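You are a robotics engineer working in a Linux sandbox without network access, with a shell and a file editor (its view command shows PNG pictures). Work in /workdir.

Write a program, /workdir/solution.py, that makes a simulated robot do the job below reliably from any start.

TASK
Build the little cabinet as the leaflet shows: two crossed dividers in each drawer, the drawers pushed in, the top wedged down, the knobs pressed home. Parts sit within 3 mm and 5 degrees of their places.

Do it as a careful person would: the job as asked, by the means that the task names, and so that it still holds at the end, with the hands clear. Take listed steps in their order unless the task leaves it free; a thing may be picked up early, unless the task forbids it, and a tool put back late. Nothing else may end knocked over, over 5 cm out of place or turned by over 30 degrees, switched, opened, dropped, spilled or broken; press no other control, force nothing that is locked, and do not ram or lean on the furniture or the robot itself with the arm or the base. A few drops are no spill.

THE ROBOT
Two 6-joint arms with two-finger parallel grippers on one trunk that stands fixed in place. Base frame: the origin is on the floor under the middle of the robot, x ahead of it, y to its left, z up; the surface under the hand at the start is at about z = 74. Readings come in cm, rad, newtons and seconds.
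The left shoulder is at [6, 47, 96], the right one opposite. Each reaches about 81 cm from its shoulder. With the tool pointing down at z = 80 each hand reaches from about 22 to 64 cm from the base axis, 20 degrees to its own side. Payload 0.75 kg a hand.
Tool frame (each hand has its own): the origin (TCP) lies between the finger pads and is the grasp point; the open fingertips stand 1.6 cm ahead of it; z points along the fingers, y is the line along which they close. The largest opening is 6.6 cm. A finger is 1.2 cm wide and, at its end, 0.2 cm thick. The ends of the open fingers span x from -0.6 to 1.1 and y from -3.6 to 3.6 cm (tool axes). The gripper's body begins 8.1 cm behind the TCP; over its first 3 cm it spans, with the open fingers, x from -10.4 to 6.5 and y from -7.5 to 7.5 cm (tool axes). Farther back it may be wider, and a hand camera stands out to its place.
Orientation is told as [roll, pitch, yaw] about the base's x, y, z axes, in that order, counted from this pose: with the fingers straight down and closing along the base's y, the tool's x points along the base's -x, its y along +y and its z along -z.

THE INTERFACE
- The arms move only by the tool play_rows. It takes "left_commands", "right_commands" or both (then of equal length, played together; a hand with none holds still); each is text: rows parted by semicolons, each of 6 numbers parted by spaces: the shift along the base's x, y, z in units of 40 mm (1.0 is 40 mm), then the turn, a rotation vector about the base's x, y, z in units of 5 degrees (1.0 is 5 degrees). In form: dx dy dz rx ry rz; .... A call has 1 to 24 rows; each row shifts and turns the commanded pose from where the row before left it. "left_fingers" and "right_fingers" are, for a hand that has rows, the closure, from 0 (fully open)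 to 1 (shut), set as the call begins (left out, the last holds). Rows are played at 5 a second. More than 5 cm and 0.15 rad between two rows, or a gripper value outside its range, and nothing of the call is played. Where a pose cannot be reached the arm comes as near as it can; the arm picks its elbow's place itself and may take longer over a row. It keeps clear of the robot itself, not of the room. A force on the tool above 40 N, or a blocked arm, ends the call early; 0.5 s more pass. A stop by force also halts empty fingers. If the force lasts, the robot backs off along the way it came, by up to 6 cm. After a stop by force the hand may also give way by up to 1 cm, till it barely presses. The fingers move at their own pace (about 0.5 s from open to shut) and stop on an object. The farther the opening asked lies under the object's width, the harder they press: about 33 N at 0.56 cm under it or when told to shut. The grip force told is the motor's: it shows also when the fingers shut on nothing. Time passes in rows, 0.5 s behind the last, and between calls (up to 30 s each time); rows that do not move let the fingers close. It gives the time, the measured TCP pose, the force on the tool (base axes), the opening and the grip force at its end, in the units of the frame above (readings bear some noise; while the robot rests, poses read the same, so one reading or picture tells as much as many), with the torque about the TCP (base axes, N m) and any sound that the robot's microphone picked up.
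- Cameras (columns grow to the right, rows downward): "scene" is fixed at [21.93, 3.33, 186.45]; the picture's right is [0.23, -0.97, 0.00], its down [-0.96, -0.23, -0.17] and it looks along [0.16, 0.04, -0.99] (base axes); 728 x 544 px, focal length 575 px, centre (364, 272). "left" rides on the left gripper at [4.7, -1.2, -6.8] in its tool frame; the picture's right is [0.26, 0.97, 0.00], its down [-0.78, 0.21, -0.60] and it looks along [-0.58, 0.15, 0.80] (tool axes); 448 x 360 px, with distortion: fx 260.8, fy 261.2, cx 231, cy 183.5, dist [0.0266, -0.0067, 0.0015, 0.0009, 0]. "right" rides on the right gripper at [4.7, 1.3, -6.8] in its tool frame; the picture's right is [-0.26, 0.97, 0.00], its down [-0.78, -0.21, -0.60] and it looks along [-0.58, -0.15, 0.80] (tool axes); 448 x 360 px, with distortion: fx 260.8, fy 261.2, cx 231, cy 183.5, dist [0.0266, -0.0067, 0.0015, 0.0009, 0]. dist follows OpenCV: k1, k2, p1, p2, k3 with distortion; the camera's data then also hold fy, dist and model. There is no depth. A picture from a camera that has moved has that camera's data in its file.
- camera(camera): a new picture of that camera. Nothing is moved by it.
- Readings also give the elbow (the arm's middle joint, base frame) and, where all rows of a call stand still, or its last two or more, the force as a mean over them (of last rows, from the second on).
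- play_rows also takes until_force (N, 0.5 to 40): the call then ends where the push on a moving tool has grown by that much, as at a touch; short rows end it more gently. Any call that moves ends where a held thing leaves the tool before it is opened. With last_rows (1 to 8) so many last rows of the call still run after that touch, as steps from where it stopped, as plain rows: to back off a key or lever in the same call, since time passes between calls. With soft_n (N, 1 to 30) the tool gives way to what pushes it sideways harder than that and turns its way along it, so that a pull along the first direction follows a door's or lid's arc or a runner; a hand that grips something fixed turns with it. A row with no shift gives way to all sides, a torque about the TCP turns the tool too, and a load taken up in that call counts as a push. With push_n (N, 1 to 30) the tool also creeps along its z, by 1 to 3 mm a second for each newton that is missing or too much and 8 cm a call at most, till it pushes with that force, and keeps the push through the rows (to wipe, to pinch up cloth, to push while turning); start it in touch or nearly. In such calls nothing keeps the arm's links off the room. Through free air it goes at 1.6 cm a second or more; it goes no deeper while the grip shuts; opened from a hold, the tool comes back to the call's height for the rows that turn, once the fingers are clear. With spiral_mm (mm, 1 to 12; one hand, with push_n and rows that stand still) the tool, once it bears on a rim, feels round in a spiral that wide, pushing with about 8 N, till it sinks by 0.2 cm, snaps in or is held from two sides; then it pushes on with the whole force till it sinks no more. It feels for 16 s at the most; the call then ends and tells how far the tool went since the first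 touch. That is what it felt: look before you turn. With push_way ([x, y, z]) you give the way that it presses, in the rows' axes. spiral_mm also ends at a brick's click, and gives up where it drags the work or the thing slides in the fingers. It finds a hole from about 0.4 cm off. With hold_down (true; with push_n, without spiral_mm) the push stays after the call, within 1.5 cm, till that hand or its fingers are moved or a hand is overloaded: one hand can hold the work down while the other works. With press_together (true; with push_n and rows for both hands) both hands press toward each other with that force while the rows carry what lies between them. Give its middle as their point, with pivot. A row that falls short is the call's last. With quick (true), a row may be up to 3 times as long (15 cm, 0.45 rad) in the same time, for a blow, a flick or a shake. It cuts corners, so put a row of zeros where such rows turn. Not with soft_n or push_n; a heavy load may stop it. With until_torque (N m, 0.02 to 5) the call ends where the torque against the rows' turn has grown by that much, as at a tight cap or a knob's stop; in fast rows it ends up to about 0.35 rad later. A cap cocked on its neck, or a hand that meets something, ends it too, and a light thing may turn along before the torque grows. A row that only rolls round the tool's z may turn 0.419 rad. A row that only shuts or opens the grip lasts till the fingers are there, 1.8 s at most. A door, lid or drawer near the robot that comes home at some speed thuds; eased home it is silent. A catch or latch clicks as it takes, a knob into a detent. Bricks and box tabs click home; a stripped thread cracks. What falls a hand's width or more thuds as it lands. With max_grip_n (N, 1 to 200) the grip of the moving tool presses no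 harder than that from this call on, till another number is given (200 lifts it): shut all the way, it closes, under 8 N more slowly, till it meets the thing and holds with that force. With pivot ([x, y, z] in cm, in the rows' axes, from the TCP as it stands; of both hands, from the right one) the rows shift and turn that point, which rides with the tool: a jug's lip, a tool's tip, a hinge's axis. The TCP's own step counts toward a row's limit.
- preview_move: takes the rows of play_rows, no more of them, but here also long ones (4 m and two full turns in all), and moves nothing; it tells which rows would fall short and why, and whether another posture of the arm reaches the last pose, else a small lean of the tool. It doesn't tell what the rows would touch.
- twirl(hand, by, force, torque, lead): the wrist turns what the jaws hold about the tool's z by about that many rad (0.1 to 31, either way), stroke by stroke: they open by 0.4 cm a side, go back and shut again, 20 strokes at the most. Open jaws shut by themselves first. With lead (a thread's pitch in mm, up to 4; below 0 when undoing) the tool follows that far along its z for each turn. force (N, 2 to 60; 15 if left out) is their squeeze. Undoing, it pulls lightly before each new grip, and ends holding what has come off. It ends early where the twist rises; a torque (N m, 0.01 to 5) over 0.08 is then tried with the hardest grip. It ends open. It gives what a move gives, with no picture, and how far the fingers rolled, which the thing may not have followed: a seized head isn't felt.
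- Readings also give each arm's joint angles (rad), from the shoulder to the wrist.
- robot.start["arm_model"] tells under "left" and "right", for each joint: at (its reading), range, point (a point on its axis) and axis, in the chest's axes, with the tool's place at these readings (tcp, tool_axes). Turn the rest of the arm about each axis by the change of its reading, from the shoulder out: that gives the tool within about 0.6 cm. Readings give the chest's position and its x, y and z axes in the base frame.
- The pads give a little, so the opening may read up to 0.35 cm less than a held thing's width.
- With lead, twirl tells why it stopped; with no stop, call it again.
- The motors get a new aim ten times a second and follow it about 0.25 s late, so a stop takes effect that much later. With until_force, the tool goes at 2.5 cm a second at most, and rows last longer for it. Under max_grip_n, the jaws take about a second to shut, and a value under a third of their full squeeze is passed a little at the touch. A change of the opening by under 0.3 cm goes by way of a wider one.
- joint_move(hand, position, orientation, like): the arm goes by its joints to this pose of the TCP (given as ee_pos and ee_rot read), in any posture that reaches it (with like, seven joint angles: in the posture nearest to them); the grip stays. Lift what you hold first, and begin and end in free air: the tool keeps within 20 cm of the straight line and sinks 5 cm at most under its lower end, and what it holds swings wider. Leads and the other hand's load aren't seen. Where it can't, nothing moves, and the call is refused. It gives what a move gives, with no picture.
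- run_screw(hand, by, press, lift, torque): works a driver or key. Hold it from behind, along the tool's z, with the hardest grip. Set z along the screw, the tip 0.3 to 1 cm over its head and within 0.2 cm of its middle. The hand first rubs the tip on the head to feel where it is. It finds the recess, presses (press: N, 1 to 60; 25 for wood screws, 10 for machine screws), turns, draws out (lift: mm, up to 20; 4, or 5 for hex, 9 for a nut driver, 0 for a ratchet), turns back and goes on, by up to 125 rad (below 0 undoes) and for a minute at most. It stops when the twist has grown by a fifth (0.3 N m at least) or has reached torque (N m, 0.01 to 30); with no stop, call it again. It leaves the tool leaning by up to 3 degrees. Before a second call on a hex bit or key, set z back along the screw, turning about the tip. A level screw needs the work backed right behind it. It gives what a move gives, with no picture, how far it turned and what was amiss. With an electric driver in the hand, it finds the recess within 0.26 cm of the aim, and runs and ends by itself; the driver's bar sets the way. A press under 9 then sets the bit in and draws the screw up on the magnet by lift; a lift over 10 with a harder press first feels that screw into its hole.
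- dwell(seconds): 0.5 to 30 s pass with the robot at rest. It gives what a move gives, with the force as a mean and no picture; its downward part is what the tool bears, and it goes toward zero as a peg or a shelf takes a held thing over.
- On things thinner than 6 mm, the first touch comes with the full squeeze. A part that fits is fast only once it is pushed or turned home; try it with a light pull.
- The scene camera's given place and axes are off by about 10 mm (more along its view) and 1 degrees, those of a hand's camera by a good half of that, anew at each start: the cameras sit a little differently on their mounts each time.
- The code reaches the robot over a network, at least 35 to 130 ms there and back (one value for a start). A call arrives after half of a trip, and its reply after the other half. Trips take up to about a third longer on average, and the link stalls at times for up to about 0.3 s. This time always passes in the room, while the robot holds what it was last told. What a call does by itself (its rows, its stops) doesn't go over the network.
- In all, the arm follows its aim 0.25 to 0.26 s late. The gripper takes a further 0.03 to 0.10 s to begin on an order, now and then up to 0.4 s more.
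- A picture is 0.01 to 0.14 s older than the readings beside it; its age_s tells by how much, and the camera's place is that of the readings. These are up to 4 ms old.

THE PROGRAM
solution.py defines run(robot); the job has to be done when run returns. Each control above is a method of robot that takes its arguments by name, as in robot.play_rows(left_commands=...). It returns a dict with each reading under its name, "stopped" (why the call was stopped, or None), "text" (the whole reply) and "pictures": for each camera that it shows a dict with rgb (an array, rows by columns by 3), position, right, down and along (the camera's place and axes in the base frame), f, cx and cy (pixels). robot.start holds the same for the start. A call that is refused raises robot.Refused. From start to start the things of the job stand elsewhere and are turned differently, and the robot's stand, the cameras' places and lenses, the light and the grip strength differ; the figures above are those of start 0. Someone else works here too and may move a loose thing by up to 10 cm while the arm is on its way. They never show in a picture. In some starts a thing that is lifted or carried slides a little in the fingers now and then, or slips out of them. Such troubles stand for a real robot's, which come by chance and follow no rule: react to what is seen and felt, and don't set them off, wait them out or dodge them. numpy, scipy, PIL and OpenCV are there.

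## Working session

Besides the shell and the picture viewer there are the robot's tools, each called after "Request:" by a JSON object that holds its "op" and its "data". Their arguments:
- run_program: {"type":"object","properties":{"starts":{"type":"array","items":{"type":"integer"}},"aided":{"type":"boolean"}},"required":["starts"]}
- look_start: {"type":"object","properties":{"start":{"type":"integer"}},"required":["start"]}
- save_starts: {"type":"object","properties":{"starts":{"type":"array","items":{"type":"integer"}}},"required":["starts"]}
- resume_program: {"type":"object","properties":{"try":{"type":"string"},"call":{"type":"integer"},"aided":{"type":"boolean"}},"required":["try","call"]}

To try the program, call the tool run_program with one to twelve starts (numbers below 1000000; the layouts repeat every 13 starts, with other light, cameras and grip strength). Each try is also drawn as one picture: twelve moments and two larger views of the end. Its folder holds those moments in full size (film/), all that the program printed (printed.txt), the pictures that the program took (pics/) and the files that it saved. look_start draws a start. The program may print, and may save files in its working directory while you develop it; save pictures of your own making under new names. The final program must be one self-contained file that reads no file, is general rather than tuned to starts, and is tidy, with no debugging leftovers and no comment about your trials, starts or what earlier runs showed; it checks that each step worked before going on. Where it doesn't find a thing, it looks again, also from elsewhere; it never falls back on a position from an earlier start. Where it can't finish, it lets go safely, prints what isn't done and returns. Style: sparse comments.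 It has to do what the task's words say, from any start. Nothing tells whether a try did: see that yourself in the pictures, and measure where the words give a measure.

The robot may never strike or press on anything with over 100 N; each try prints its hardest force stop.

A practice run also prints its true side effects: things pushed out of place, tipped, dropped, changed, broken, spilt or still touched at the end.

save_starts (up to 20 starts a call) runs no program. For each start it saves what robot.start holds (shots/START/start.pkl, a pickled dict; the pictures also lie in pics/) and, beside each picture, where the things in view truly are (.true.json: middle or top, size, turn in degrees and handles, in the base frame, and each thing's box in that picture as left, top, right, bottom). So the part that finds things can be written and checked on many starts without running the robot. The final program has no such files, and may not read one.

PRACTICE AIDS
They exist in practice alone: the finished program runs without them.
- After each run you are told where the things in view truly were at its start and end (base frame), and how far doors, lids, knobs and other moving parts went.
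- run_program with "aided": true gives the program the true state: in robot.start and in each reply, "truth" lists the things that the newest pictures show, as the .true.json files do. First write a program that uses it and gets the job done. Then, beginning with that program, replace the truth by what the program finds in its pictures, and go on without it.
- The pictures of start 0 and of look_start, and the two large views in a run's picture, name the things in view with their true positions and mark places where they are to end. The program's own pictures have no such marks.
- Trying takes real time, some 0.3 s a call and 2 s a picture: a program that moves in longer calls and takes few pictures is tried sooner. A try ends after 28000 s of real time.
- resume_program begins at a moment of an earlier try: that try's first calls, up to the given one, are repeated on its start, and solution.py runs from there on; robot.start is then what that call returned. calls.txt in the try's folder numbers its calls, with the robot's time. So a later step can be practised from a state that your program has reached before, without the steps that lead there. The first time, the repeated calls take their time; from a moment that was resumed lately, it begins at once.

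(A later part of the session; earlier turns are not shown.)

```bash
cd /workdir && cat src/m_job.py src/l_press.py src/n_run.py
```

```text
BUILDING_ROOM = Shape([((-7, 8), (-10.1, 10.1), (-2.2, 17)), ((-18, 0), (-7.5, 7.5), (-0.6, 13))])
SURROUNDINGS = Shape(pieces=BUILDING_ROOM.pieces + [box_corners((-9, 24), (-17, 17), (-2.2, 3))])


def side_seat(foot, sign):
    return Seat(pose((0, sign * SIDE_Y, 0)), foot, TENON_DEPTH, box_corners((-3, 3), (0,), (-TENON_DEPTH,)))


def back_seat(foot):
    return Seat(pose((GROOVE_X, 0, 0)), foot, SIDE_HEIGHT, (7 * EY, -7 * EY), shorts=(0.0, 0.7, 1.4, 2.1, 2.8))


def divider_seat(drawer, shape):
    return Seat(flat(CROSSING_X, 0, DRAWER_FLOOR, QUARTER * (shape is SHORT_DIVIDER)), drawer, DRAWER_HEIGHT - DRAWER_FLOOR,
                (shape.low * EY, shape.high * EY))


def drawer_seat(foot, level):
    return Seat(pose((-0.55, 0, RUNNER_TOPS[level])), foot, 9.9, box_corners((DRAWER_HALF,), (-6.5, 6.5), (1.8,)), EX,
                (0, 0, 0.25 if level == 2 else 0.1), (0.0, 2.0, 3.0, 3.7, 4.3, 5.0))


def top_seat(foot):
    return Seat(pose((0, 0, SIDE_HEIGHT)), foot, TENON_TOP - SIDE_HEIGHT, (SIDE_Y * EY, -SIDE_Y * EY))


def wedge_seat(foot, sign):
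    return Seat(flat(0, sign * (SIDE_Y + 0.3), SIDE_HEIGHT + TOP_THICKNESS, -sign * QUARTER), foot, 2.6, [(2.3, 0, 0.4)], EX,
                (0, 0, 0.15), (0.0, 1.2))


def knob_seat(drawer):
    return Seat(pose((-DRAWER_HALF, 0, HOLE_HEIGHT)), drawer, PEG_LENGTH, [PEG_LENGTH * EX], EX, wobble=0.06, tight=True)


class Job(Press):
    """The leaflet's steps."""

    def begin(self):
        self.find_mounts()
        view = self.whole_table()
        self.find_large_parts(view)
        for thing in self.astray(self.find_large_parts(view), 0.5):
            raise Trouble(f"the {thing.name} is not to be seen")
        self.map_table(view)
        self.find_arm_errors()
        self.look(None)
        self.map_table(view)
        self.note_small_parts(self.views[0])

    def sites(self):
        """Poses of the foot at which the large things leave room to build, the likeliest first, each with a cost."""
        foot = self.the(FOOT)
        places = np.array(list(itertools.product(range(40, 53), range(-6, 17), range(-20, 21, 10))))
        poses = [flat(x, y, TABLE + FOOT_HEIGHT, yaw * DEG) for x, y, yaw in places]
        things = self.obstacles([foot])
        gaps = self.gaps_at(BUILDING_ROOM, poses, [thing for thing in things if thing.shape not in RESTS])
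        crowding = 3 * np.exp(-np.abs(gaps) / 0.8) + 2 * (self.gaps_at(BUILDING_ROOM, poses, things) < 0.3)
        odds = crowding + (((places - (45, 3, -5)) / (5, 10, 20)) ** 2).sum(1) + self.rng.uniform(size=len(places))
        return [(poses[k], crowding[k]) for k in np.argsort(odds) if gaps[k] > 0.3]

    def carcass(self, site):
        """The large parts in their order, each with its seat."""
        foot = self.the(FOOT)
        return [(foot, Seat(site)), *[(self.the(SIDES[sign]), side_seat(foot, sign)) for sign in (1, -1)],
                (self.the(BACK), back_seat(foot)),
                *[(drawer, drawer_seat(foot, level)) for level, drawer in enumerate(self.all_of(DRAWER))],
                (self.the(TOP), top_seat(foot))]

    def later_cost(self, site, thing):
        """What it would cost to mount a wedge or a knob from where it lies, once the large parts stand at a site."""
        seat = knob_seat(self.all_of(DRAWER)[1]) if thing.shape is KNOB else wedge_seat(self.the(FOOT), 1)
        with contextlib.ExitStack() as built:
            for large, place in self.carcass(site):
                built.enter_context(imagined((large, place.T, place.parent)))
            return self.cost_of(thing, self.placings(thing, seat))

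    def effort(self, site):
        """What the building would cost with the foot at a site."""
        foot, drawers = self.the(FOOT), self.all_of(DRAWER)
        knobs = [thing for thing in self.things + self.spots if thing.shape is KNOB] + [part(KNOB)] * 3
        steps = [*self.carcass(site), *[(part(WEDGE), wedge_seat(foot, sign)) for sign in (1, -1)],
                 (knobs[0], knob_seat(drawers[0])), (knobs[1], knob_seat(drawers[2]))]
        total = 0
        with contextlib.ExitStack() as built:
            for thing, seat in steps:
                placings = self.placings(thing, seat)
                plan = self.plan(thing, placings)
                cost = cheapest(placings.bounds, placings.surcharge)[1] + 3
                if plan is None and (cost == math.inf or thing.shape in (FOOT, *SIDES.values())):
                    return math.inf
                total += min(cost, plan.cost) if plan else cost
                built.enter_context(imagined((thing, seat.T, seat.parent)))
            press = self.plan_press(knobs[0], knob_seat(drawers[0]))
        return total + 2 * press.cost if press else math.inf

    def choose_site(self):
        rated = []
        for site, crowding in self.sites()[:80]:
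            with imagined(*[(thing, moved(thing.T, -50 * EZ), None) for thing in self.in_the_way(site, RESTS)]):
                cost = self.effort(site) + crowding
            if cost < math.inf:
                rated.append((cost, site))
            if len(rated) == 8:
                break
        if not rated:
            raise Trouble("there is no room to build")
        return min(rated, key=lambda entry: entry[0])[1]

    def in_the_way(self, site, shapes, room=BUILDING_ROOM):
        return [thing for thing in self.things + self.spots if thing.parent is None and thing.shape in shapes
                and self.gaps_at(thing.shape, [thing.T], [Frame(site, None, room)])[0] < 0.2]

    def clear(self, site):
        """Moves the small parts that lie in the way, or that no hand could take once the cabinet stands."""
        near = apply(site, (-14, 0, 0))[:2]
        for thing in self.in_the_way(site, RESTS, SURROUNDINGS):
            thing = self.identify(thing) if thing in self.spots else thing
            later = functools.partial(self.later_cost, site, thing)
            if thing and (thing in self.in_the_way(site, RESTS) or later() == math.inf):
                if not self.relocate(thing, near, later, [Frame(site, None, BUILDING_ROOM)]):
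                    self.relocate(thing, near, avoid=[Frame(site, None, SURROUNDINGS)])
        for thing in self.in_the_way(site, RESTS):
            raise Trouble(f"a {thing.name} is in the way")

    def urgent(self, thing, cost):
        """Whether a loose part lies where the work is done, or keeps the fingers from a fallen divider."""
        if thing.shape not in DIVIDERS:
            return thing in self.in_the_way(self.the(FOOT).T, [thing.shape])
        near = [other for other in self.all_of(*DIVIDERS if thing.parent else [DRAWER]) if other.parent is None]
        return self.gaps_at(thing.shape, [thing.T], near)[0] < 1.8 and (cost < math.inf or thing.parent is None)

    def part_for(self, shape, seat):
        """The part that is in the seat or in a hand; else the loose one that is easiest to bring there."""
        for thing in self.all_of(shape):
            if seat.has(thing) or self.holder(thing):
                return thing
        if shape in RESTS:
            self.find_small_part(shape)
        costs = {thing: self.cost_of(thing, self.placings(thing, seat)) for thing in self.all_of(shape)
                 if thing.parent is None or thing.parent.shape is DIVIDER_RACK}
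        return min(costs, key=lambda thing: (not self.urgent(thing, costs[thing]), costs[thing], -thing.place[0]))

    def set_foot(self):
        foot = self.the(FOOT)
        if not self.holder(foot):
            self.site = self.choose_site()
            self.clear(self.site)
            self.fetch(foot, Seat(self.site))
        self.lay_down(self.holder(foot), self.site)

    def set_side(self, sign):
        self.mount(self.the(SIDES[sign]), side_seat(self.the(FOOT), sign))

    def set_back(self):
        self.mount(self.the(BACK), back_seat(self.the(FOOT)))

    def set_divider(self, drawer, shape):
        seat = divider_seat(drawer, shape)
        divider = self.part_for(shape, seat)

        def effort():
            cost = max(self.cost_of(one, self.placings(one, divider_seat(drawer, one.shape))) for one in both)
            return cost if cost < 2 else math.inf
        both = [one for one in (divider, self.part_for(SHORT_DIVIDER, divider_seat(drawer, SHORT_DIVIDER)))
                if one.root.shape is DIVIDER_RACK and tilt_of(one.T) < 0.3]
        if divider in both and effort() == math.inf:
            self.relocate(drawer, drawer.place[:2], effort, [Frame(self.the(FOOT).T, None, BUILDING_ROOM)])
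        self.mount(divider, seat)

    def set_drawer(self, level):
        seat = drawer_seat(self.the(FOOT), level)
        drawer = self.part_for(DRAWER, seat)
        self.mount(drawer, seat)
        if norm(drawer.place - seat.place) > 0.2:
            knobs = [knob for knob in self.all_of(KNOB) if knob.parent is drawer]
            self.push(drawer, seat, apply(knobs[0].local, KNOB_HEAD) if knobs else vec(-DRAWER_HALF, 0, 2.95))

    def set_top(self):
        self.mount(self.the(TOP), top_seat(self.the(FOOT)))

    def set_wedge(self, sign):
        seat = wedge_seat(self.the(FOOT), sign)
        wedge = self.part_for(WEDGE, seat)
        self.mount(wedge, seat)
        if norm(wedge.place - seat.place) > 0.3:
            self.push(wedge, seat, vec(-2.3, 0, 0.65), 1.5)

    def set_knob(self, level):
        seat = knob_seat(sorted(self.all_of(DRAWER), key=lambda drawer: drawer.place[2])[level])
        knob = self.part_for(KNOB, seat)
        self.mount(knob, seat)
        if knob not in self.fast:
            self.press(knob, seat)

    def look_over(self):
        """Looks at all that is loose in the finished cabinet, and pushes home what has crept."""
        for level in range(3):
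            self.set_drawer(level)
        for sign in (1, -1):
            self.set_wedge(sign)

    def leave(self):
        """Puts down what the hands hold and takes them out of the way."""
        for arm in self.arms:
            for put in (self.put_back, self.put_aside):
                with contextlib.suppress(Trouble):
                    if arm.held and self.holds(arm):
                        put(arm)
            with contextlib.suppress(Trouble):
                self.park(arm)

    def steps(self):
        """What is to be done, in order: a name, the method and its arguments."""
        drawers, levels = sorted(self.all_of(DRAWER), key=lambda drawer: drawer.place[0]), ("bottom", "middle", "top")
        return ([("foot", self.set_foot)] + [(NAMES[SIDES[sign]], self.set_side, sign) for sign in (1, -1)]
                + [("back", self.set_back)]
                + [(f"{NAMES[shape]} {k + 1}", self.set_divider, drawer, shape)
                   for k, drawer in enumerate(drawers) for shape in (LONG_DIVIDER, SHORT_DIVIDER)]
                + [(f"{name} drawer", self.set_drawer, k) for k, name in enumerate(levels)] + [("top", self.set_top)]
                + [("left wedge", self.set_wedge, 1), ("right wedge", self.set_wedge, -1)]
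                + [(f"{name} knob", self.set_knob, k) for k, name in enumerate(levels)] + [("last check", self.look_over)])
class Press(Hands):
    """Presses the knobs home while the other hand holds the cabinet down."""

    @contextlib.contextmanager
    def held_down(self, arm, way):
        """Keeps the cabinet from sliding or tipping; gives the arm's commanded posture for a push along the way."""
        top, other = self.the(TOP), self.other(arm)
        ahead = other.joints(moved(other.tool.T, (0.5 if other.held else 2) * way))
        pressing = other.command(ahead, 0, min(SNAP_FORCE, other.strength(ahead, way)) * way)

        def answer(push):
            return -HOLD_DOWN * EZ - COUNTER * push * way

        def crowding(q):
            """The robot also stops two hands whose commanded poses would meet."""
            gaps = 0
            for own, others in ((q, ahead), (arm.command(q, 0, answer(SNAP_FORCE)), pressing)):
                with other.imagined(others):
                    gaps += least_gap(*arm.cloud([own], 0), other.body, False)[0]
            return 2 * FAR - gaps + self.rng.uniform(0, 0.5)
        points = [vec(-3.7, y * np.sign(SHOULDER[arm.side][1]), TOP_THICKNESS) for y in (1, 3.5)]
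        plan = self.plan_push(top, Seat(top.local, top.parent), points, [arm], 1.15 * answer(SNAP_FORCE), crowding)
        if plan is None:
            raise Trouble("no hand can hold the cabinet down")
        self.face(top, -EZ, plan, False)
        self.touch(top, -EZ, plan)
        q = arm.q
        try:
            self.play({arm: [arm.command(q, 0, share * answer(0)) for share in (0.2, 0.4, 0.6, 0.8, 1, 1)]})
            yield lambda push: arm.command(q, 0, answer(push))
        finally:
            self.withdraw(arm, -EZ)

    def bear(self, arm, thing, way, bracing):
        """Presses ever harder, as far as the arm can, till the thing snaps home."""
        start, aside, snaps, other = arm.tool.T, np.zeros(3), self.snaps, self.other(arm)

        def strayed():
            return apply(arm.tool.T, FINGER_TIP) - apply(start, FINGER_TIP)

        def in_line():
            return arm.joints(moved(start, way * np.clip(strayed() @ way, 0, 0.6)))
        try:
            for force in np.linspace(5, min(SNAP_FORCE, 1.05 * arm.strength(arm.q, way)), 8):
                aside -= 4 * (strayed() - way * (strayed() @ way))
                self.play({arm: [arm.command(in_line(), 0, force * way + aside)] * 2, other: [bracing(force)] * 2})
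                if self.snaps > snaps or norm(strayed()) > 1.1:
                    break
            self.play({arm: [arm.command(arm.q, 0)] * 3, other: [bracing(0)] * 3})
            if arm.held:
                self.follow(arm, [in_line()] * 2, force=2 * way)
        finally:
            self.unsure(self.the(FOOT), 0.1, 0.01)
            if self.snaps > snaps:
                self.fast.add(thing)

    def lean(self, arm, seat, beside):
        """Lays the knob's peg lightly against the drawer; tells where the joints' readings then put the fingertips."""
        self.dip(arm, seat, beside, 0.3)
        self.follow(arm, [arm.joints(self.carrying(arm, seat.short_by(seat.depth - 0.3, beside)))] * 4, force=4 * seat.way)
        return arm.read_tip()

    def work_in(self, arm, seat, eyes, short):
        """A peg sinks too little into its hole for that to be seen, so its depth is felt from the drawer's front."""
        if not seat.tight:
            return super().work_in(arm, seat, eyes, short)
        self.slide(arm, self.carrying(arm, seat.short_by(seat.depth + 0.6, 0.9 * EY)), 0.5)
        self.seated(seat.parent, seat.parent.seat)
        front = self.lean(arm, seat, 0.9 * EY)
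        self.review(arm, seat, eyes)
        self.slide(arm, moved(arm.tool.T, -0.5 * seat.way), 0.5)
        seat.drifts.clear()

        def enters(beside):
            sunk = (self.lean(arm, seat, beside) - front) @ seat.way > 0.13
            if not sunk:
                self.review(arm, seat, eyes)
            return sunk
        self.peck(arm, seat, enters)
        # A peg that has gone in must not be pulled at, whatever ends the pressing.
        with contextlib.suppress(Trouble), self.held_down(self.other(arm), seat.way) as bracing:
            self.bear(arm, arm.held, seat.way, bracing)
        if (arm.read_tip() - front) @ seat.way < 0.3:
            raise Trouble("the knob does not enter")

    def plan_press(self, knob, seat):
        return self.plan_push(knob, seat, [KNOB_HEAD], self.arms, SNAP_FORCE * seat.way)

    def press(self, knob, seat):
        """Presses a knob home with the shut fingers."""
        if any(arm.adrift for arm in self.arms):
            self.recover(False)
        plan = self.plan_press(knob, seat)
        if plan is None:
            raise Trouble("no hand reaches the knob to press it")
        arm = plan.arm
        self.face(knob, seat.own_way, plan)
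        with self.held_down(self.other(arm), seat.way) as bracing:
            self.touch(knob, seat.own_way, plan)
            try:
                self.bear(arm, knob, seat.way, bracing)
            finally:
                self.withdraw(arm, seat.way)
        if knob not in self.fast:
            raise Trouble("the knob does not snap home")
        self.seated(knob, seat)
        self.confirm([knob], arm)
def prepared(robot):
    """A job that knows where the parts are."""
    for tries_left in (2, 1, 0):
        job = Job(robot)
        try:
            job.begin()
            return job
        except Trouble:
            job.leave()
            if not tries_left:
                raise


def run(robot):
    try:
        job = prepared(robot)
    except Trouble as trouble:
        print(f"Nothing is built, because {trouble}.")
        return
    steps = job.steps()
    try:
        while steps:
            job.attempt(*steps[0][1:])
            del steps[0]
        print("The cabinet is built.")
    except Trouble as trouble:
        print(f"Not done, because {trouble}:", ", ".join(name for name, *_ in steps))
    job.leave()
```

```bash
cd /workdir && cat src/j_plan.py src/d_parts.py
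```

```text
STAND_OFF, LIFT, HOVER, RACK_DEPTH, SLOT_DEPTH = 5.0, 2.6, 2.5, 1.5, 1.0
AWKWARD, HANDY = 4.0, vec(35, 0)
HOLD_DOWN, COUNTER, SNAP_FORCE = 23.0, 0.4, 24.0
HALF_TURN = flat(0, 0, 0, math.pi)
# A hand cannot roll a wedge by a quarter turn so near the table; it sets it on an edge, and it falls the rest of the way.
ON_EDGE = [resting(WEDGE, EX * sign * (turn + 0.45)) for turn in (0, QUARTER) for sign in (1, -1)]
TIP_CORNERS = FINGER_TIP + box_corners((-0.49, 0.49), (-0.18, 0.18), (0,))


class Grip:
    """A way to hold a part: the tool's pose in the part's axes, the width held, and what speaks against it."""

    def __init__(self, tip, across, ahead, width, spare, cost):
        R = np.column_stack([np.cross(across, ahead), across, ahead])
        self.T, self.width, self.cost = pose(tip - R @ FINGER_TIP, R), width, cost
        self.opening, self.parting = min(width + spare, OPEN), width + min(spare, 1.0)


def fan(middles, across, width, leans, beyond=1.0, spare=1.6, cost=0.0, down=-EZ, best=0):
    """Grips whose tips reach beyond each middle, leant about the line of closing by so many degrees."""
    return [Grip(middle + beyond * ahead, flip * across, ahead, width, spare, cost + ((lean - best) / 70) ** 2)
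            for lean in (range(-leans, leans + 1, 10) if isinstance(leans, int) else leans)
            for ahead in [rot(across * lean * DEG) @ down] for middle in middles for flip in (1, -1)]


def low_fan(point, across, width, leans, cost=0.0, best=0, spare=1.6, down=-EZ):
    """Grips on a low part, with the lowest corner of the tips as low as the point."""
    return [grip for lean in leans for grip in fan([point - down * 0.49 * abs(math.sin(lean * DEG))], across, width,
                                                   [lean], 0, spare, cost, down, best)]


def divider_grips(y, half):
    """Across its thickness from above and, for when it has fallen, from other sides and across its height."""
    return (fan([(0, -y, 2.4), (0, y, 2.4)], EX, 0.6, 50) + fan([(0, -y, 0.6), (0, y, 0.6)], EX, 0.6, 50, cost=1, down=EZ)
            + [grip for end in (-1, 1) for grip in fan([(0, end * (half - 0.5), 1.5)], EX, 0.6, 40, cost=1, down=-end * EY)
               + low_fan(vec(-0.14, end * y, 1.5), EZ, 3.0, range(-55, 56, 11), 1, spare=1.2, down=-EX)])


def pushes(point, way):
    """Poses of the shut fingers whose foremost edge bears on a point along the way."""
    basis = rot(np.cross(-EZ, way) * QUARTER) if abs(way[2]) < 0.5 else np.eye(3)
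    for heading, lean, roll in itertools.product(range(0, 360, 30), (15, 30, 45, 60), range(0, 360, 45)):
        R = basis @ tool_axes(heading * DEG, lean * DEG, roll * DEG)
        corners = TIP_CORNERS @ R.T
        foremost = corners[corners @ way > (corners @ way).max() - 0.03].mean(0)
        if R[2, 2] < -0.49:
            yield Grip(point - foremost + R @ FINGER_TIP, R[:, 1], R[:, 2], 0, 0, (lean / 50) ** 2)


class Kind:
    """How parts of one shape are handled: their mass, their grips, the turns that leave them alike, grips that serve
    only to move them about the table, and angles by which the closing fingers can turn them into line."""

    def __init__(self, mass, grips, likes=(HALF_TURN,), table_grips=(), skews=()):
        self.mass, self.grips, self.table_grips = mass, grips, list(table_grips)
        self.likes = np.array([np.eye(4), *likes, *[flat(0, 0, 0, skew * DEG) for skew in skews]])
        self.like_costs = vec(0, *[0] * len(likes), *[3 + abs(skew) / 10 for skew in skews])


SIDE_GRIPS = (fan([(0, 0, 14.9)], EX, 4.0, 70) + fan([(0, 0, 12.9)], EY, 1.2, 70, cost=3)
              + fan([(0, 0, 13.9)], EX, 4.0, (-90, -70, -60, -50, 50, 60, 70, 90), 0, cost=4))
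LEANS = range(-45, 46, 9)
KINDS = {
    FOOT: Kind(0.31, fan([(0, y, -0.5) for y in (-8.83, 8.83)], EY, 1.93, 40, 0.8, 0.65)),
    SIDES[1]: Kind(0.11, SIDE_GRIPS, ()),
    SIDES[-1]: Kind(0.11, SIDE_GRIPS, ()),
    BACK: Kind(0.065, [grip for y in (0, -1.5, 1.5, -3, 3) for grip in fan([(0, y, 12.1)], EX, 0.6, 70, cost=0.1 * y * y)],
               [moved(np.eye(4), turn=math.pi * axis, about=BACK.middle) for axis in (EX, EY, EZ)]),
    TOP: Kind(0.19, fan([(0, 0, 3.3)], EX, 1.6, 50, 1.2)),
    DRAWER: Kind(0.17, fan([(-4.05, y, 2.6) for y in (-1.9, 1.9)], EX, 1.6, 50), (),
                 fan([(4.4, y, 2.6) for y in (-1.9, 1.9)], EX, 0.9, 30, cost=0.5)),
    LONG_DIVIDER: Kind(0.012, divider_grips(1.5, LONG_DIVIDER.high[1])),
    SHORT_DIVIDER: Kind(0.008, divider_grips(1.8, SHORT_DIVIDER.high[1])),
    WEDGE: Kind(0.005, low_fan(vec(-1.5, 0, 0.25), EY, 1.2, LEANS[:6], best=-25)
                + low_fan(vec(-1.5, 0, 0.25), EY, 1.2, LEANS[6:], 1), (),
                [grip for x in (0, -1.9, 1.7)
                 for grip in low_fan(vec(x, 0, 0.25), EY, 1.2, range(-45, 46, 5), 0.2 + abs(x) / 4, spare=2.8)]
                + low_fan(0.25 * EZ, EY, 1.2, LEANS)
                + [grip for lean in range(-180, 180, 12)
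                   for grip in fan([(0.3 if abs(lean) > 100 else 0.5) * EZ], EX, 4.6, [lean], 0, cost=7, best=lean)],
                (-35, -25, -15, 15, 25, 35)),
    KNOB: Kind(0.005, [grip for roll in range(-90, 91, 15) for grip in fan(
        [(-1.35, 0, 0)], rot(EX * roll * DEG) @ EY, 2.2, (15, 25, 35, 45, 55), 0.55, down=EX, best=25)],
        [pose(R=rot(EX * roll * DEG)) for roll in range(15, 360, 15)],
        fan([(-1.35, 0, 0)], EY, 2.2, range(65, 136, 14), 0.5, down=EX, best=90)),
}


class Seat(Frame):
    """Where a part belongs. In its own axes: its leading points, its way in, and the offset at which it enters best."""

    def __init__(self, local, parent=None, depth=0.0, leads=((0, 0, 0),), way=-EZ, entry=(0, 0, 0), shorts=(0.0,),
                 wobble=0.012, tight=False):
        super().__init__(local, parent)
        self.wobble, self.drifts = wobble, []
        self.depth, self.shorts, self.own_way, self.entry, self.tight = depth, shorts, way, vec(*entry), tight
        self.leads = np.array(leads, float)
        self.lead = self.leads.mean(0)

    @property
    def way(self):
        return self.T[:3, :3] @ self.own_way

    def has(self, thing):
        """Whether the thing has been let go in this seat, though it may not be home."""
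        return thing.parent is self.parent and thing.seat is not None and norm(thing.seat.place - self.place) < 0.1

    def shortfall(self, thing):
        return (self.place - thing.place) @ self.way

    def short_by(self, distance, beside=0):
        return self.T @ pose(beside - distance * self.own_way)


class Plan:
    def __init__(self, cost, arm, grip, like=None, short=0.0):
        self.cost, self.arm, self.grip, self.like, self.short = cost, arm, grip, like, short
        self.interim = None


# By hand, grip and shortfall: a lower bound of the cost, and a function that tells the rest.
Placings = collections.namedtuple("Placings", "grips shorts bounds surcharge")


def cheapest(bounds, surcharge, tries=2000):
    """The index of the least cost, and that cost, given lower bounds and a function that tells the rest."""
    best, least = None, math.inf
    for index in zip(*np.unravel_index(np.argsort(bounds, axis=None)[:tries], bounds.shape)):
        if bounds[index] >= least:
            break
        cost = bounds[index] + surcharge(*index)
        if cost < least:
            best, least = index, float(cost)
    return best, least


@contextlib.contextmanager
def imagined(*moves):
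    """Lets things stand for a while at other poses, each given with what it would ride on."""
    before = [(thing, thing.local, thing.parent) for thing, _, _ in moves]
    for thing, T, parent in moves:
        thing.put(T, parent)
    try:
        yield
    finally:
        for thing, local, parent in before:
            thing.local, thing.parent = local, parent


class Planner(Survey):
    """Chooses the hand and the grip with which a part can be both taken and placed."""

    def room(self, arm, qs, gap, skip=(), alone=True):
        """The cost of how near the hand comes to things; infinite if it would touch."""
        least = self.clearance(arm, qs, gap, skip=skip, alone=alone).min()
        return math.inf if least < 0.12 else 2 * math.exp(-least / 0.25)

    def room_at(self, arm, thing, T, qs, gap, alone=True):
        """The same, with the thing standing at another pose."""
        with imagined((thing, T, None)):
            return self.room(arm, qs, gap, alone=alone)

    def placings(self, thing, seat, only=None):
        """The ways to bring a thing to its seat: by either hand, or by one only while the other stays where it is."""
        kind = KINDS[thing.shape]
        grips = kind.grips + kind.table_grips * (seat.parent is None)
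        tools = np.array([grip.T for grip in grips])[:, None]
        ends, hover = np.array([seat.short_by(short) for short in seat.shorts]) @ tools, seat.short_by(seat.depth + HOVER) @ tools
        qs, strains = zip(*[arm.reach(ends, backed(ends, 4), hover) for arm in self.arms])
        bounds = (np.array(strains) + [[grip.cost] for grip in grips] + 0.5 * np.array(seat.shorts)
                  + np.maximum(0, -ends[..., 2, 0]) + np.where(hover[..., 2, 2] > -0.15, math.inf, 0))
        bounds[[only not in (None, arm) for arm in self.arms]] = math.inf

        @functools.cache
        def surcharge(a, g, s):
            arm, run = self.arms[a], qs[a][g, s]
            cost = self.room_at(arm, thing, seat.short_by(seat.shorts[s], seat.entry), run[:2], grips[g].parting, not only)
            if cost < math.inf:
                cost += self.room(arm, run[2:], grips[g].width, [thing])
            return cost + (0.15 * max(0, SNAP_FORCE - arm.strength(run[0], seat.way)) if seat.tight else 0)
        return Placings(grips, seat.shorts, bounds, surcharge)

    def plan(self, thing, placings, start=None):
        """The best of the placings for which the thing can also be taken from its start; None if there is none."""
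        (grips, shorts, put_bounds, put_surcharge), kind = placings, KINDS[thing.shape]
        start = thing.T if start is None else start
        tools = start @ kind.likes @ np.array([grip.T for grip in grips])[:, None]
        qs, strains = map(np.array, zip(*[arm.reach(tools, backed(tools, STAND_OFF), pose(LIFT * EZ) @ tools)
                                          for arm in self.arms]))
        bounds = (strains + kind.like_costs + 0.03 * np.abs(qs[..., 0, 5])
                  + np.where(tools[..., 2, 2] > -0.15, math.inf, 0.3 * (1 + tools[..., 2, 2])))

        @functools.cache
        def take_surcharge(a, g, k):
            return self.room_at(self.arms[a], thing, start, qs[a, g, k, :2], grips[g].opening)

        def surcharge(a, g, s, k):
            cost = put_surcharge(a, g, s)
            return cost + take_surcharge(a, g, k) if cost < math.inf else cost
        index, cost = cheapest(put_bounds[..., None] + bounds[:, :, None], surcharge)
        return index and Plan(cost, self.arms[index[0]], grips[index[1]], kind.likes[index[3]], shorts[index[2]])

    def plan_push(self, thing, seat, points, arms, force, crowding=None):
        """The hand and its pose for pushing the thing home at one of the points, with a force; None if there is none.
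        If the other hand is to stay at work, `crowding` tells what a posture costs on that account."""
        grips, alone = [grip for point in points for grip in pushes(point, seat.own_way)], crowding is None
        tools = np.array([grip.T for grip in grips])
        qs, strains = map(np.array, zip(*[arm.reach(seat.short_by(0.5) @ tools, thing.T @ pose(-1.5 * seat.own_way) @ tools,
                                                    seat.short_by(-0.3) @ tools) for arm in arms]))

        def surcharge(a, g):
            arm, run = arms[a], qs[a, g]
            cost = self.room(arm, run[1:2], 0, alone=alone)
            if cost < math.inf:
                cost += self.room_at(arm, thing, seat.T, run[:1], 0) + self.room(arm, run[2:], 0, [thing], alone)
                cost += 0 if alone else crowding(run[2])
            return cost + 0.01 * rows_between(arm.q, run[1]) + 0.3 * max(0, norm(force) - arm.strength(run[2], unit(force)))
        index, cost = cheapest(strains + [grip.cost for grip in grips], surcharge, 500)
        return index and Plan(cost, arms[index[0]], grips[index[1]])

    def gaps_at(self, shape, poses, things):
        """The least distance of a shape from the things, at each pose."""
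        points = shape.skin(1.2)
        cloud = np.array([apply(T, points) for T in poses])
        return least_gap(cloud, np.zeros(len(points)), things, False)

    def on_the_table(self, shape, T):
        cells = np.round(cells_of(apply(T, shape.middle + 1.1 * (shape.corners - shape.middle)))).astype(int)
        return bool(np.all((cells >= 0) & (cells < self.table.shape)) and self.table[tuple(cells.T)].all())

    def free_places(self, thing, near, avoid, count=1500):
        """Poses on the table, about a point and the nearest first, at which the thing would have room, and how much."""
        small = thing.shape in RESTS
        rests = RESTS[thing.shape][:1 + toppled(thing)] if small else [resting(thing.shape, levelling(thing.T))]
        if thing.shape is WEDGE and toppled(thing):
            rests = ON_EDGE
        offsets = self.rng.normal(size=(count, 2)) * self.rng.uniform(2, 24, (count, 1))
        sway = math.pi if small or rests[0][2, 2] < 0.9 else 0.6
        poses = [flat(*(near + offset), 0, yaw_of(thing.T) + self.rng.uniform(-sway, sway)) @ self.rng.choice(rests)
                 for offset in offsets[np.argsort(np.linalg.norm(offsets, axis=1))]]
        gaps, margins = (self.gaps_at(thing.shape, poses, things) for things in (self.obstacles([thing]), avoid))
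        return [(T, gap) for T, gap, margin in zip(poses, gaps, margins)
                if gap > 1.5 and margin > 0.5 and self.on_the_table(thing.shape, T)]

    def cost_of(self, thing, placings):
        plan = self.plan(thing, placings)
        return plan.cost if plan else math.inf

    def plan_move(self, thing, near, onward, avoid):
        """A free place about a point and the plan that puts the thing there; `onward` tells the cost of going on from it."""
        grips = KINDS[thing.shape].grips + KINDS[thing.shape].table_grips
        easiest = self.plan(thing, Placings(grips, (0.0,), np.tile([[grip.cost] for grip in grips], (2, 1, 1)), lambda *_: 0.0))
        found, places = [], self.free_places(thing, near, avoid) if easiest else []
        stride = 1 + len(places) // 150
        for k, (T, gap) in enumerate(place for first in range(4) for place in places[first:][::stride]):
            if len(found) == 5 or (found and k > 150):
                break
            plan = self.plan(thing, self.placings(thing, Seat(T)))
            if plan and plan.cost < easiest.cost + 2 + 0.04 * k:
                with imagined((thing, laid_flat(WEDGE, T) if thing.shape is WEDGE else T, None)):
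                    cost = onward()
                if cost < math.inf:
                    found.append((cost + plan.cost - 0.6 * gap, Seat(T), plan))
        return min(found, key=lambda entry: entry[0])[1:] if found else None

    def plan_stopover(self, divider):
        """A seat in the rack for a fallen divider, upright or else on end, with its cost and its plan; None if there is none."""
        rack, half, found = self.the(DIVIDER_RACK), divider.shape.high[1], []
        taken = [thing.local[0, 3] for thing in self.things if thing.parent is rack and thing is not divider]
        for slot, shape in SLOTS:
            if shape is divider.shape and all(abs(x - slot[0, 3]) > 1 for x in taken):
                upright = Seat(slot, rack, RACK_DEPTH, (half * EY, -half * EY))
                on_end = [Seat(slot @ turn @ pose((0, 1.5, half), rot(EX * QUARTER)), rack, SLOT_DEPTH,
                               [(0, -half, 0), (0, -half, 3)], -EY, wobble=0.07) for turn in (np.eye(4), HALF_TURN)]
                for seat in [upright] + on_end:
                    plan = self.plan(divider, self.placings(divider, seat))
                    if plan:
                        with imagined((divider, seat.T, rack)):
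                            onward = 0 if seat is upright else 5 + self.cost_of(divider, self.placings(divider, upright))
                        if onward < math.inf:
                            found.append((plan.cost + onward, seat, plan))
        return min(found, key=lambda entry: entry[0]) if found else None

    def plan_shove(self, thing):
        """A hand, and where its shut fingers begin and end a sweep that takes the thing to a handier place; or None."""
        corners, middle, sweeps = apply(thing.T, thing.shape.corners), middle_of(thing), []
        lowered = laid_flat(thing.shape, thing.T)
        for heading, length in itertools.product(range(0, 360, 20), (3, 6, 10)):
            way = rot(EZ * heading * DEG) @ EX
            poses = [moved(thing.T, share * length * way) for share in np.linspace(0, 1, 5)] + [moved(lowered, length * way)]
            gaps, behind = self.gaps_at(thing.shape, poses, self.obstacles([thing])), ((middle - corners) @ way).max()
            reach = min(abs(norm((middle + length * way - shoulder)[:2]) - 42) for shoulder in SHOULDER.values())
            grazing = max(0, min(gaps[0], 0) - gaps[:-1].min())
            if grazing < 0.8 and self.on_the_table(thing.shape, poses[-1]):
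                sweeps.append((0.3 * reach - gaps[-1] + 5 * grazing + 0.2 * behind + self.rng.uniform(0, 0.5),
                               pose(-(behind + 1.5) * way), pose((length - behind) * way)))
        headings = [math.atan2(*(middle - shoulder)[1::-1]) for shoulder in SHOULDER.values()]
        turns = [tool_axes(self.rng.normal(heading, 0.7), *self.rng.uniform(0, (0.9, 2 * math.pi))) for heading in headings * 400]
        tools = np.array([pose(vec(*middle[:2], corners[:, 2].min() + 0.3 - (TIP_CORNERS @ R[2]).min())
                               - R @ FINGER_TIP * (1, 1, 0), R) for R in turns])
        if not sweeps:
            return None
        costs, starts, ends = (np.array(column)[:, None] for column in zip(*sweeps))
        starts, ends = starts @ tools, ends @ tools
        qs, strains = map(np.array, zip(*[arm.reach(pose(LIFT * EZ) @ starts, starts, ends) for arm in self.arms]))

        def surcharge(a, s, g):
            arm, run = self.arms[a], qs[a, s, g]
            return self.room(arm, run[:2], 0) + self.room(arm, np.linspace(run[1], run[2], 5), 0, [thing])
        index, _ = cheapest(strains + costs + tools[:, 2, 2], surcharge)
        return index and (self.arms[index[0]], starts[index[1:]], ends[index[1:]])

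    def plan_handover(self, thing, placings):
        """A pose in the air at which the thing can change hands, the giver's plan and the taker's."""
        found = []
        for x, y, yaw in itertools.product((28, 33), (-5, 0, 5), (-20, 0, 20)):
            T = flat(x, y, TABLE + 12, yaw * DEG)
            taking = self.gaps_at(thing.shape, [T], self.obstacles([thing]))[0] > 2.5 and self.plan(thing, placings, T)
            if taking:
                with taking.arm.imagined(taking.arm.joints(T @ taking.like @ taking.grip.T)):
                    giving = self.plan(thing, self.placings(thing, Seat(T), self.other(taking.arm)))
                if giving:
                    found.append((giving.cost + taking.cost, T, giving, taking))
        return min(found, key=lambda entry: entry[0])[1:] if found else None
# The kit. Every part's axes are those of the finished cabinet: x from front to back, y to the left, z up.

TABLE = 74.0
FOOT_HEIGHT, SIDE_Y, SIDE_HEIGHT, TENON_DEPTH, TENON_TOP = 2.2, 7.2, 13.0, 1.5, 16.6
RUNNER_TOPS = (0.0, 4.6, 9.2)
GROOVE_X = 4.7
TOP_THICKNESS = 1.2
PEG_LENGTH, KNOB_HEIGHT, HOLE_HEIGHT = 1.0, 2.0, 2.0
KNOB_HEAD = -KNOB_HEIGHT * EX
DRAWER_HALF, DRAWER_HEIGHT, DRAWER_FLOOR, CROSSING_X = 4.85, 3.6, 0.55, 0.35


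def mirrored(xs, ys, zs):
    return [(xs, ys, zs), (xs, (-ys[1], -ys[0]), zs)]


def peg_hole(middle, u, v, count=16):
    turn = np.arange(count + 1) * 2 * math.pi / count
    rim, out = middle + 0.44 * (np.outer(np.cos(turn), u) + np.outer(np.sin(turn), v)), np.cross(u, v)
    return [(a, b, out, out, True) for a, b in zip(rim, rim[1:])]


def side_shape(sign):
    """The left (+1) or right (-1) side, about the middle of the shoulder that stands on the foot."""
    def inward(a, b):
        return -sign * a, -sign * b
    board = (-0.6, 0.6)
    return Shape([((-5.6, 5.6), board, (0, SIDE_HEIGHT)), ((-3, 3), board, (-TENON_DEPTH, 0)),
                  ((-2, 2), board, (0, TENON_TOP))]
                 + [((-5.4, 4.3), inward(0.6, 1.3), (z - 0.8, z)) for z in RUNNER_TOPS[1:]],
                 [((4.32, 5.06), inward(0.1, 1), (-1, 14)), ((-0.67, 0.67), (-1, 1), (14.1, 15.38))], bevel=0.012)


def drawer_shape():
    inside = (DRAWER_FLOOR, 4)
    return Shape([((-DRAWER_HALF, DRAWER_HALF), (-6.5, 6.5), (0, DRAWER_HEIGHT))],
                 [((-3.25, 3.95), (-5.6, 5.6), inside), ((-0.02, 0.72), (-5.9, 5.9), inside),
                  ((-3.55, 4.25), (-0.37, 0.37), inside)],
                 lines=peg_hole(vec(-DRAWER_HALF, 0, HOLE_HEIGHT), EZ, EY), bevel=0.012)


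def finger_shape(sign):
    """One finger, about the place of its tip when the jaws are shut."""
    def at(x, y, z):
        return vec(x, sign * (y + 0.102 * (1.47 - z) + 0.016 * (x - 0.3)), z)
    inner = vec(0, -sign, -0.05)
    lines = [(at(-0.144, 0, 1.47), at(0.837, 0, 1.47), inner, inner, True),
             (at(-0.144, 0, 1.47), at(-2.253, 0, -4.5), inner, inner, True),
             (at(0.216, 0, -0.312), at(-1.1, 0, -4), inner, inner, True),
             (at(0.216, 0, -0.312), at(0.921, 0, -4), inner, inner, True),
             (at(0.834, 0.178, 1.47), at(1.54, 1.3, -2), EX, EX, True)]
    tip = [at(x, y, 1.47) for x in (-0.144, 0.837) for y in (0, 0.178)]
    waist = [at(x, y, -2.4) for x in (-1.51, 1.62) for y in (0, 1.42)]
    root = [at(x, y, -7.6) for x in (-3.3, 2.3) for y in (0, 2.3)]
    return Shape(lines=lines, pieces=[tip + waist, waist + root])


FOOT = Shape([((-6.1, 6.1), (-9.8, 9.8), (-FOOT_HEIGHT, 0))], mirrored((-3.07, 3.07), (6.53, 7.87), (-1.7, 1)))
SIDES = {sign: side_shape(sign) for sign in (1, -1)}
BACK = Shape([((-0.3, 0.3), (-7, 7), (0, 12.9))], bevel=0.015)
TOP = Shape([((-6.1, 6.1), (-9.8, 9.8), (0, TOP_THICKNESS)), ((-0.8, 0.8), (-3.6, 3.6), (0, 4))],
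            mirrored((-2.09, 2.09), (6.52, 7.88), (-1, 2)) + [((-1, 1), (-2.4, 2.4), (TOP_THICKNESS, 2.8))])
DRAWER = drawer_shape()
LONG_DIVIDER = Shape([((-0.3, 0.3), (-5.83, 5.83), (0, 3))], [((-1, 1), (-0.37, 0.37), (1.45, 4))], bevel=0.018)
SHORT_DIVIDER = Shape([((-0.3, 0.3), (-3.83, 3.83), (0, 3))], [((-1, 1), (-0.37, 0.37), (-1, 1.55))], bevel=0.018)
DIVIDERS = (LONG_DIVIDER, SHORT_DIVIDER)
BOARDS = (*SIDES.values(), BACK, *DIVIDERS)
LIGHT_PARTS = (FOOT, TOP, DRAWER, *BOARDS)
SLOTS = [(pose((4.5 * k - 11.22, 0, 0.6)), DIVIDERS[k % 2]) for k in range(6)]
PANEL_RACK = Shape([((-8, 8), (-8, 8), (0, 2.2))])
DIVIDER_RACK = Shape([((-13, 13), (-6.75, 6.75), (0, 1.6))])
SLOTTED = {PANEL_RACK: Shape([((-8, 8), (-8, 8), (0, 2.2))], [((-7.15, 7.15), (-6.39, -5.65), (0.55, 3))]
                             + [((-3.1, 3.1), (y - 0.68, y + 0.68), (0.55, 3)) for y in (-1.02, 6)]),
           DIVIDER_RACK: Shape([((-13, 13), (-6.75, 6.75), (0, 1.6))], [
               (slot[0, 3] + vec(-0.38, 0.38), vec(-1, 1) * (shape.high[1] + 0.15), (0.6, 2)) for slot, shape in SLOTS])}
KNOB_BLOCK = Shape([((-6.5, 6.5), (-2, 2), (0, 1.6))],
                   lines=[line for x in (-4.5, 0, 4.5) for line in peg_hole(vec(x, 0, 1.6), EX, EY)])
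WEDGE = convex_shape([(x, y, z) for x, z in ((-2.3, 0), (-2.3, 1.29), (2.17, 0.85), (2.3, 0.72), (2.3, 0))
                      for y in (-0.6, 0.6)])
KNOB = turned_shape([(-KNOB_HEIGHT, 0), (-1.96, 0.7), (-1.78, 1.08), (-0.85, 1.1), (-0.46, 0.71), (-0.42, 0.635),
                     (-0.11, 0.72), (0, 0.72), (0, 0.4), (0.89, 0.4), (PEG_LENGTH, 0.28), (PEG_LENGTH, 0)])
FINGERS = {sign: finger_shape(sign) for sign in (1, -1)}
PALM = Shape(pieces=[box_corners((-3.3, 1.9), (-7.5, 7.5), (-10.5, -7.6)), box_corners((-3.6, 1.6), (-3, 3), (-22, -10)),
                     box_corners((-10.4, -3), (-2.4, 2.4), (-15.5, -8.1)), box_corners((1.9, 6.5), (-2.6, 2.6), (-10, -6.4))])
LIMB = Shape([((-3, 3), (-3.5, 3.5), (-2, 32))])
STAND = Shape([((-20, 18), (-70, 70), (60, 83.5)), ((-30, -14), (-70, 70), (60, 150))]
              + mirrored((-4, 16.5), (36.5, 57.5), (60, 86)) + mirrored((-1, 13), (40, 54), (60, 100)))


def resting(shape, turn=(0, 0, 0)):
    """The pose in which a shape, so turned, rests on the table with its middle over the origin."""
    R = rot(turn)
    return pose(-(R @ shape.middle) * (1, 1, 0) + EZ * (TABLE - (shape.corners @ R[2]).min()), R)


def laid_flat(shape, T):
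    """The nearest pose at which a shape lies on the table with one of its axes upright."""
    return flat(*apply(T, shape.middle)[:2], 0) @ resting(shape, rotvec(levelled(T)[:3, :3]))
```

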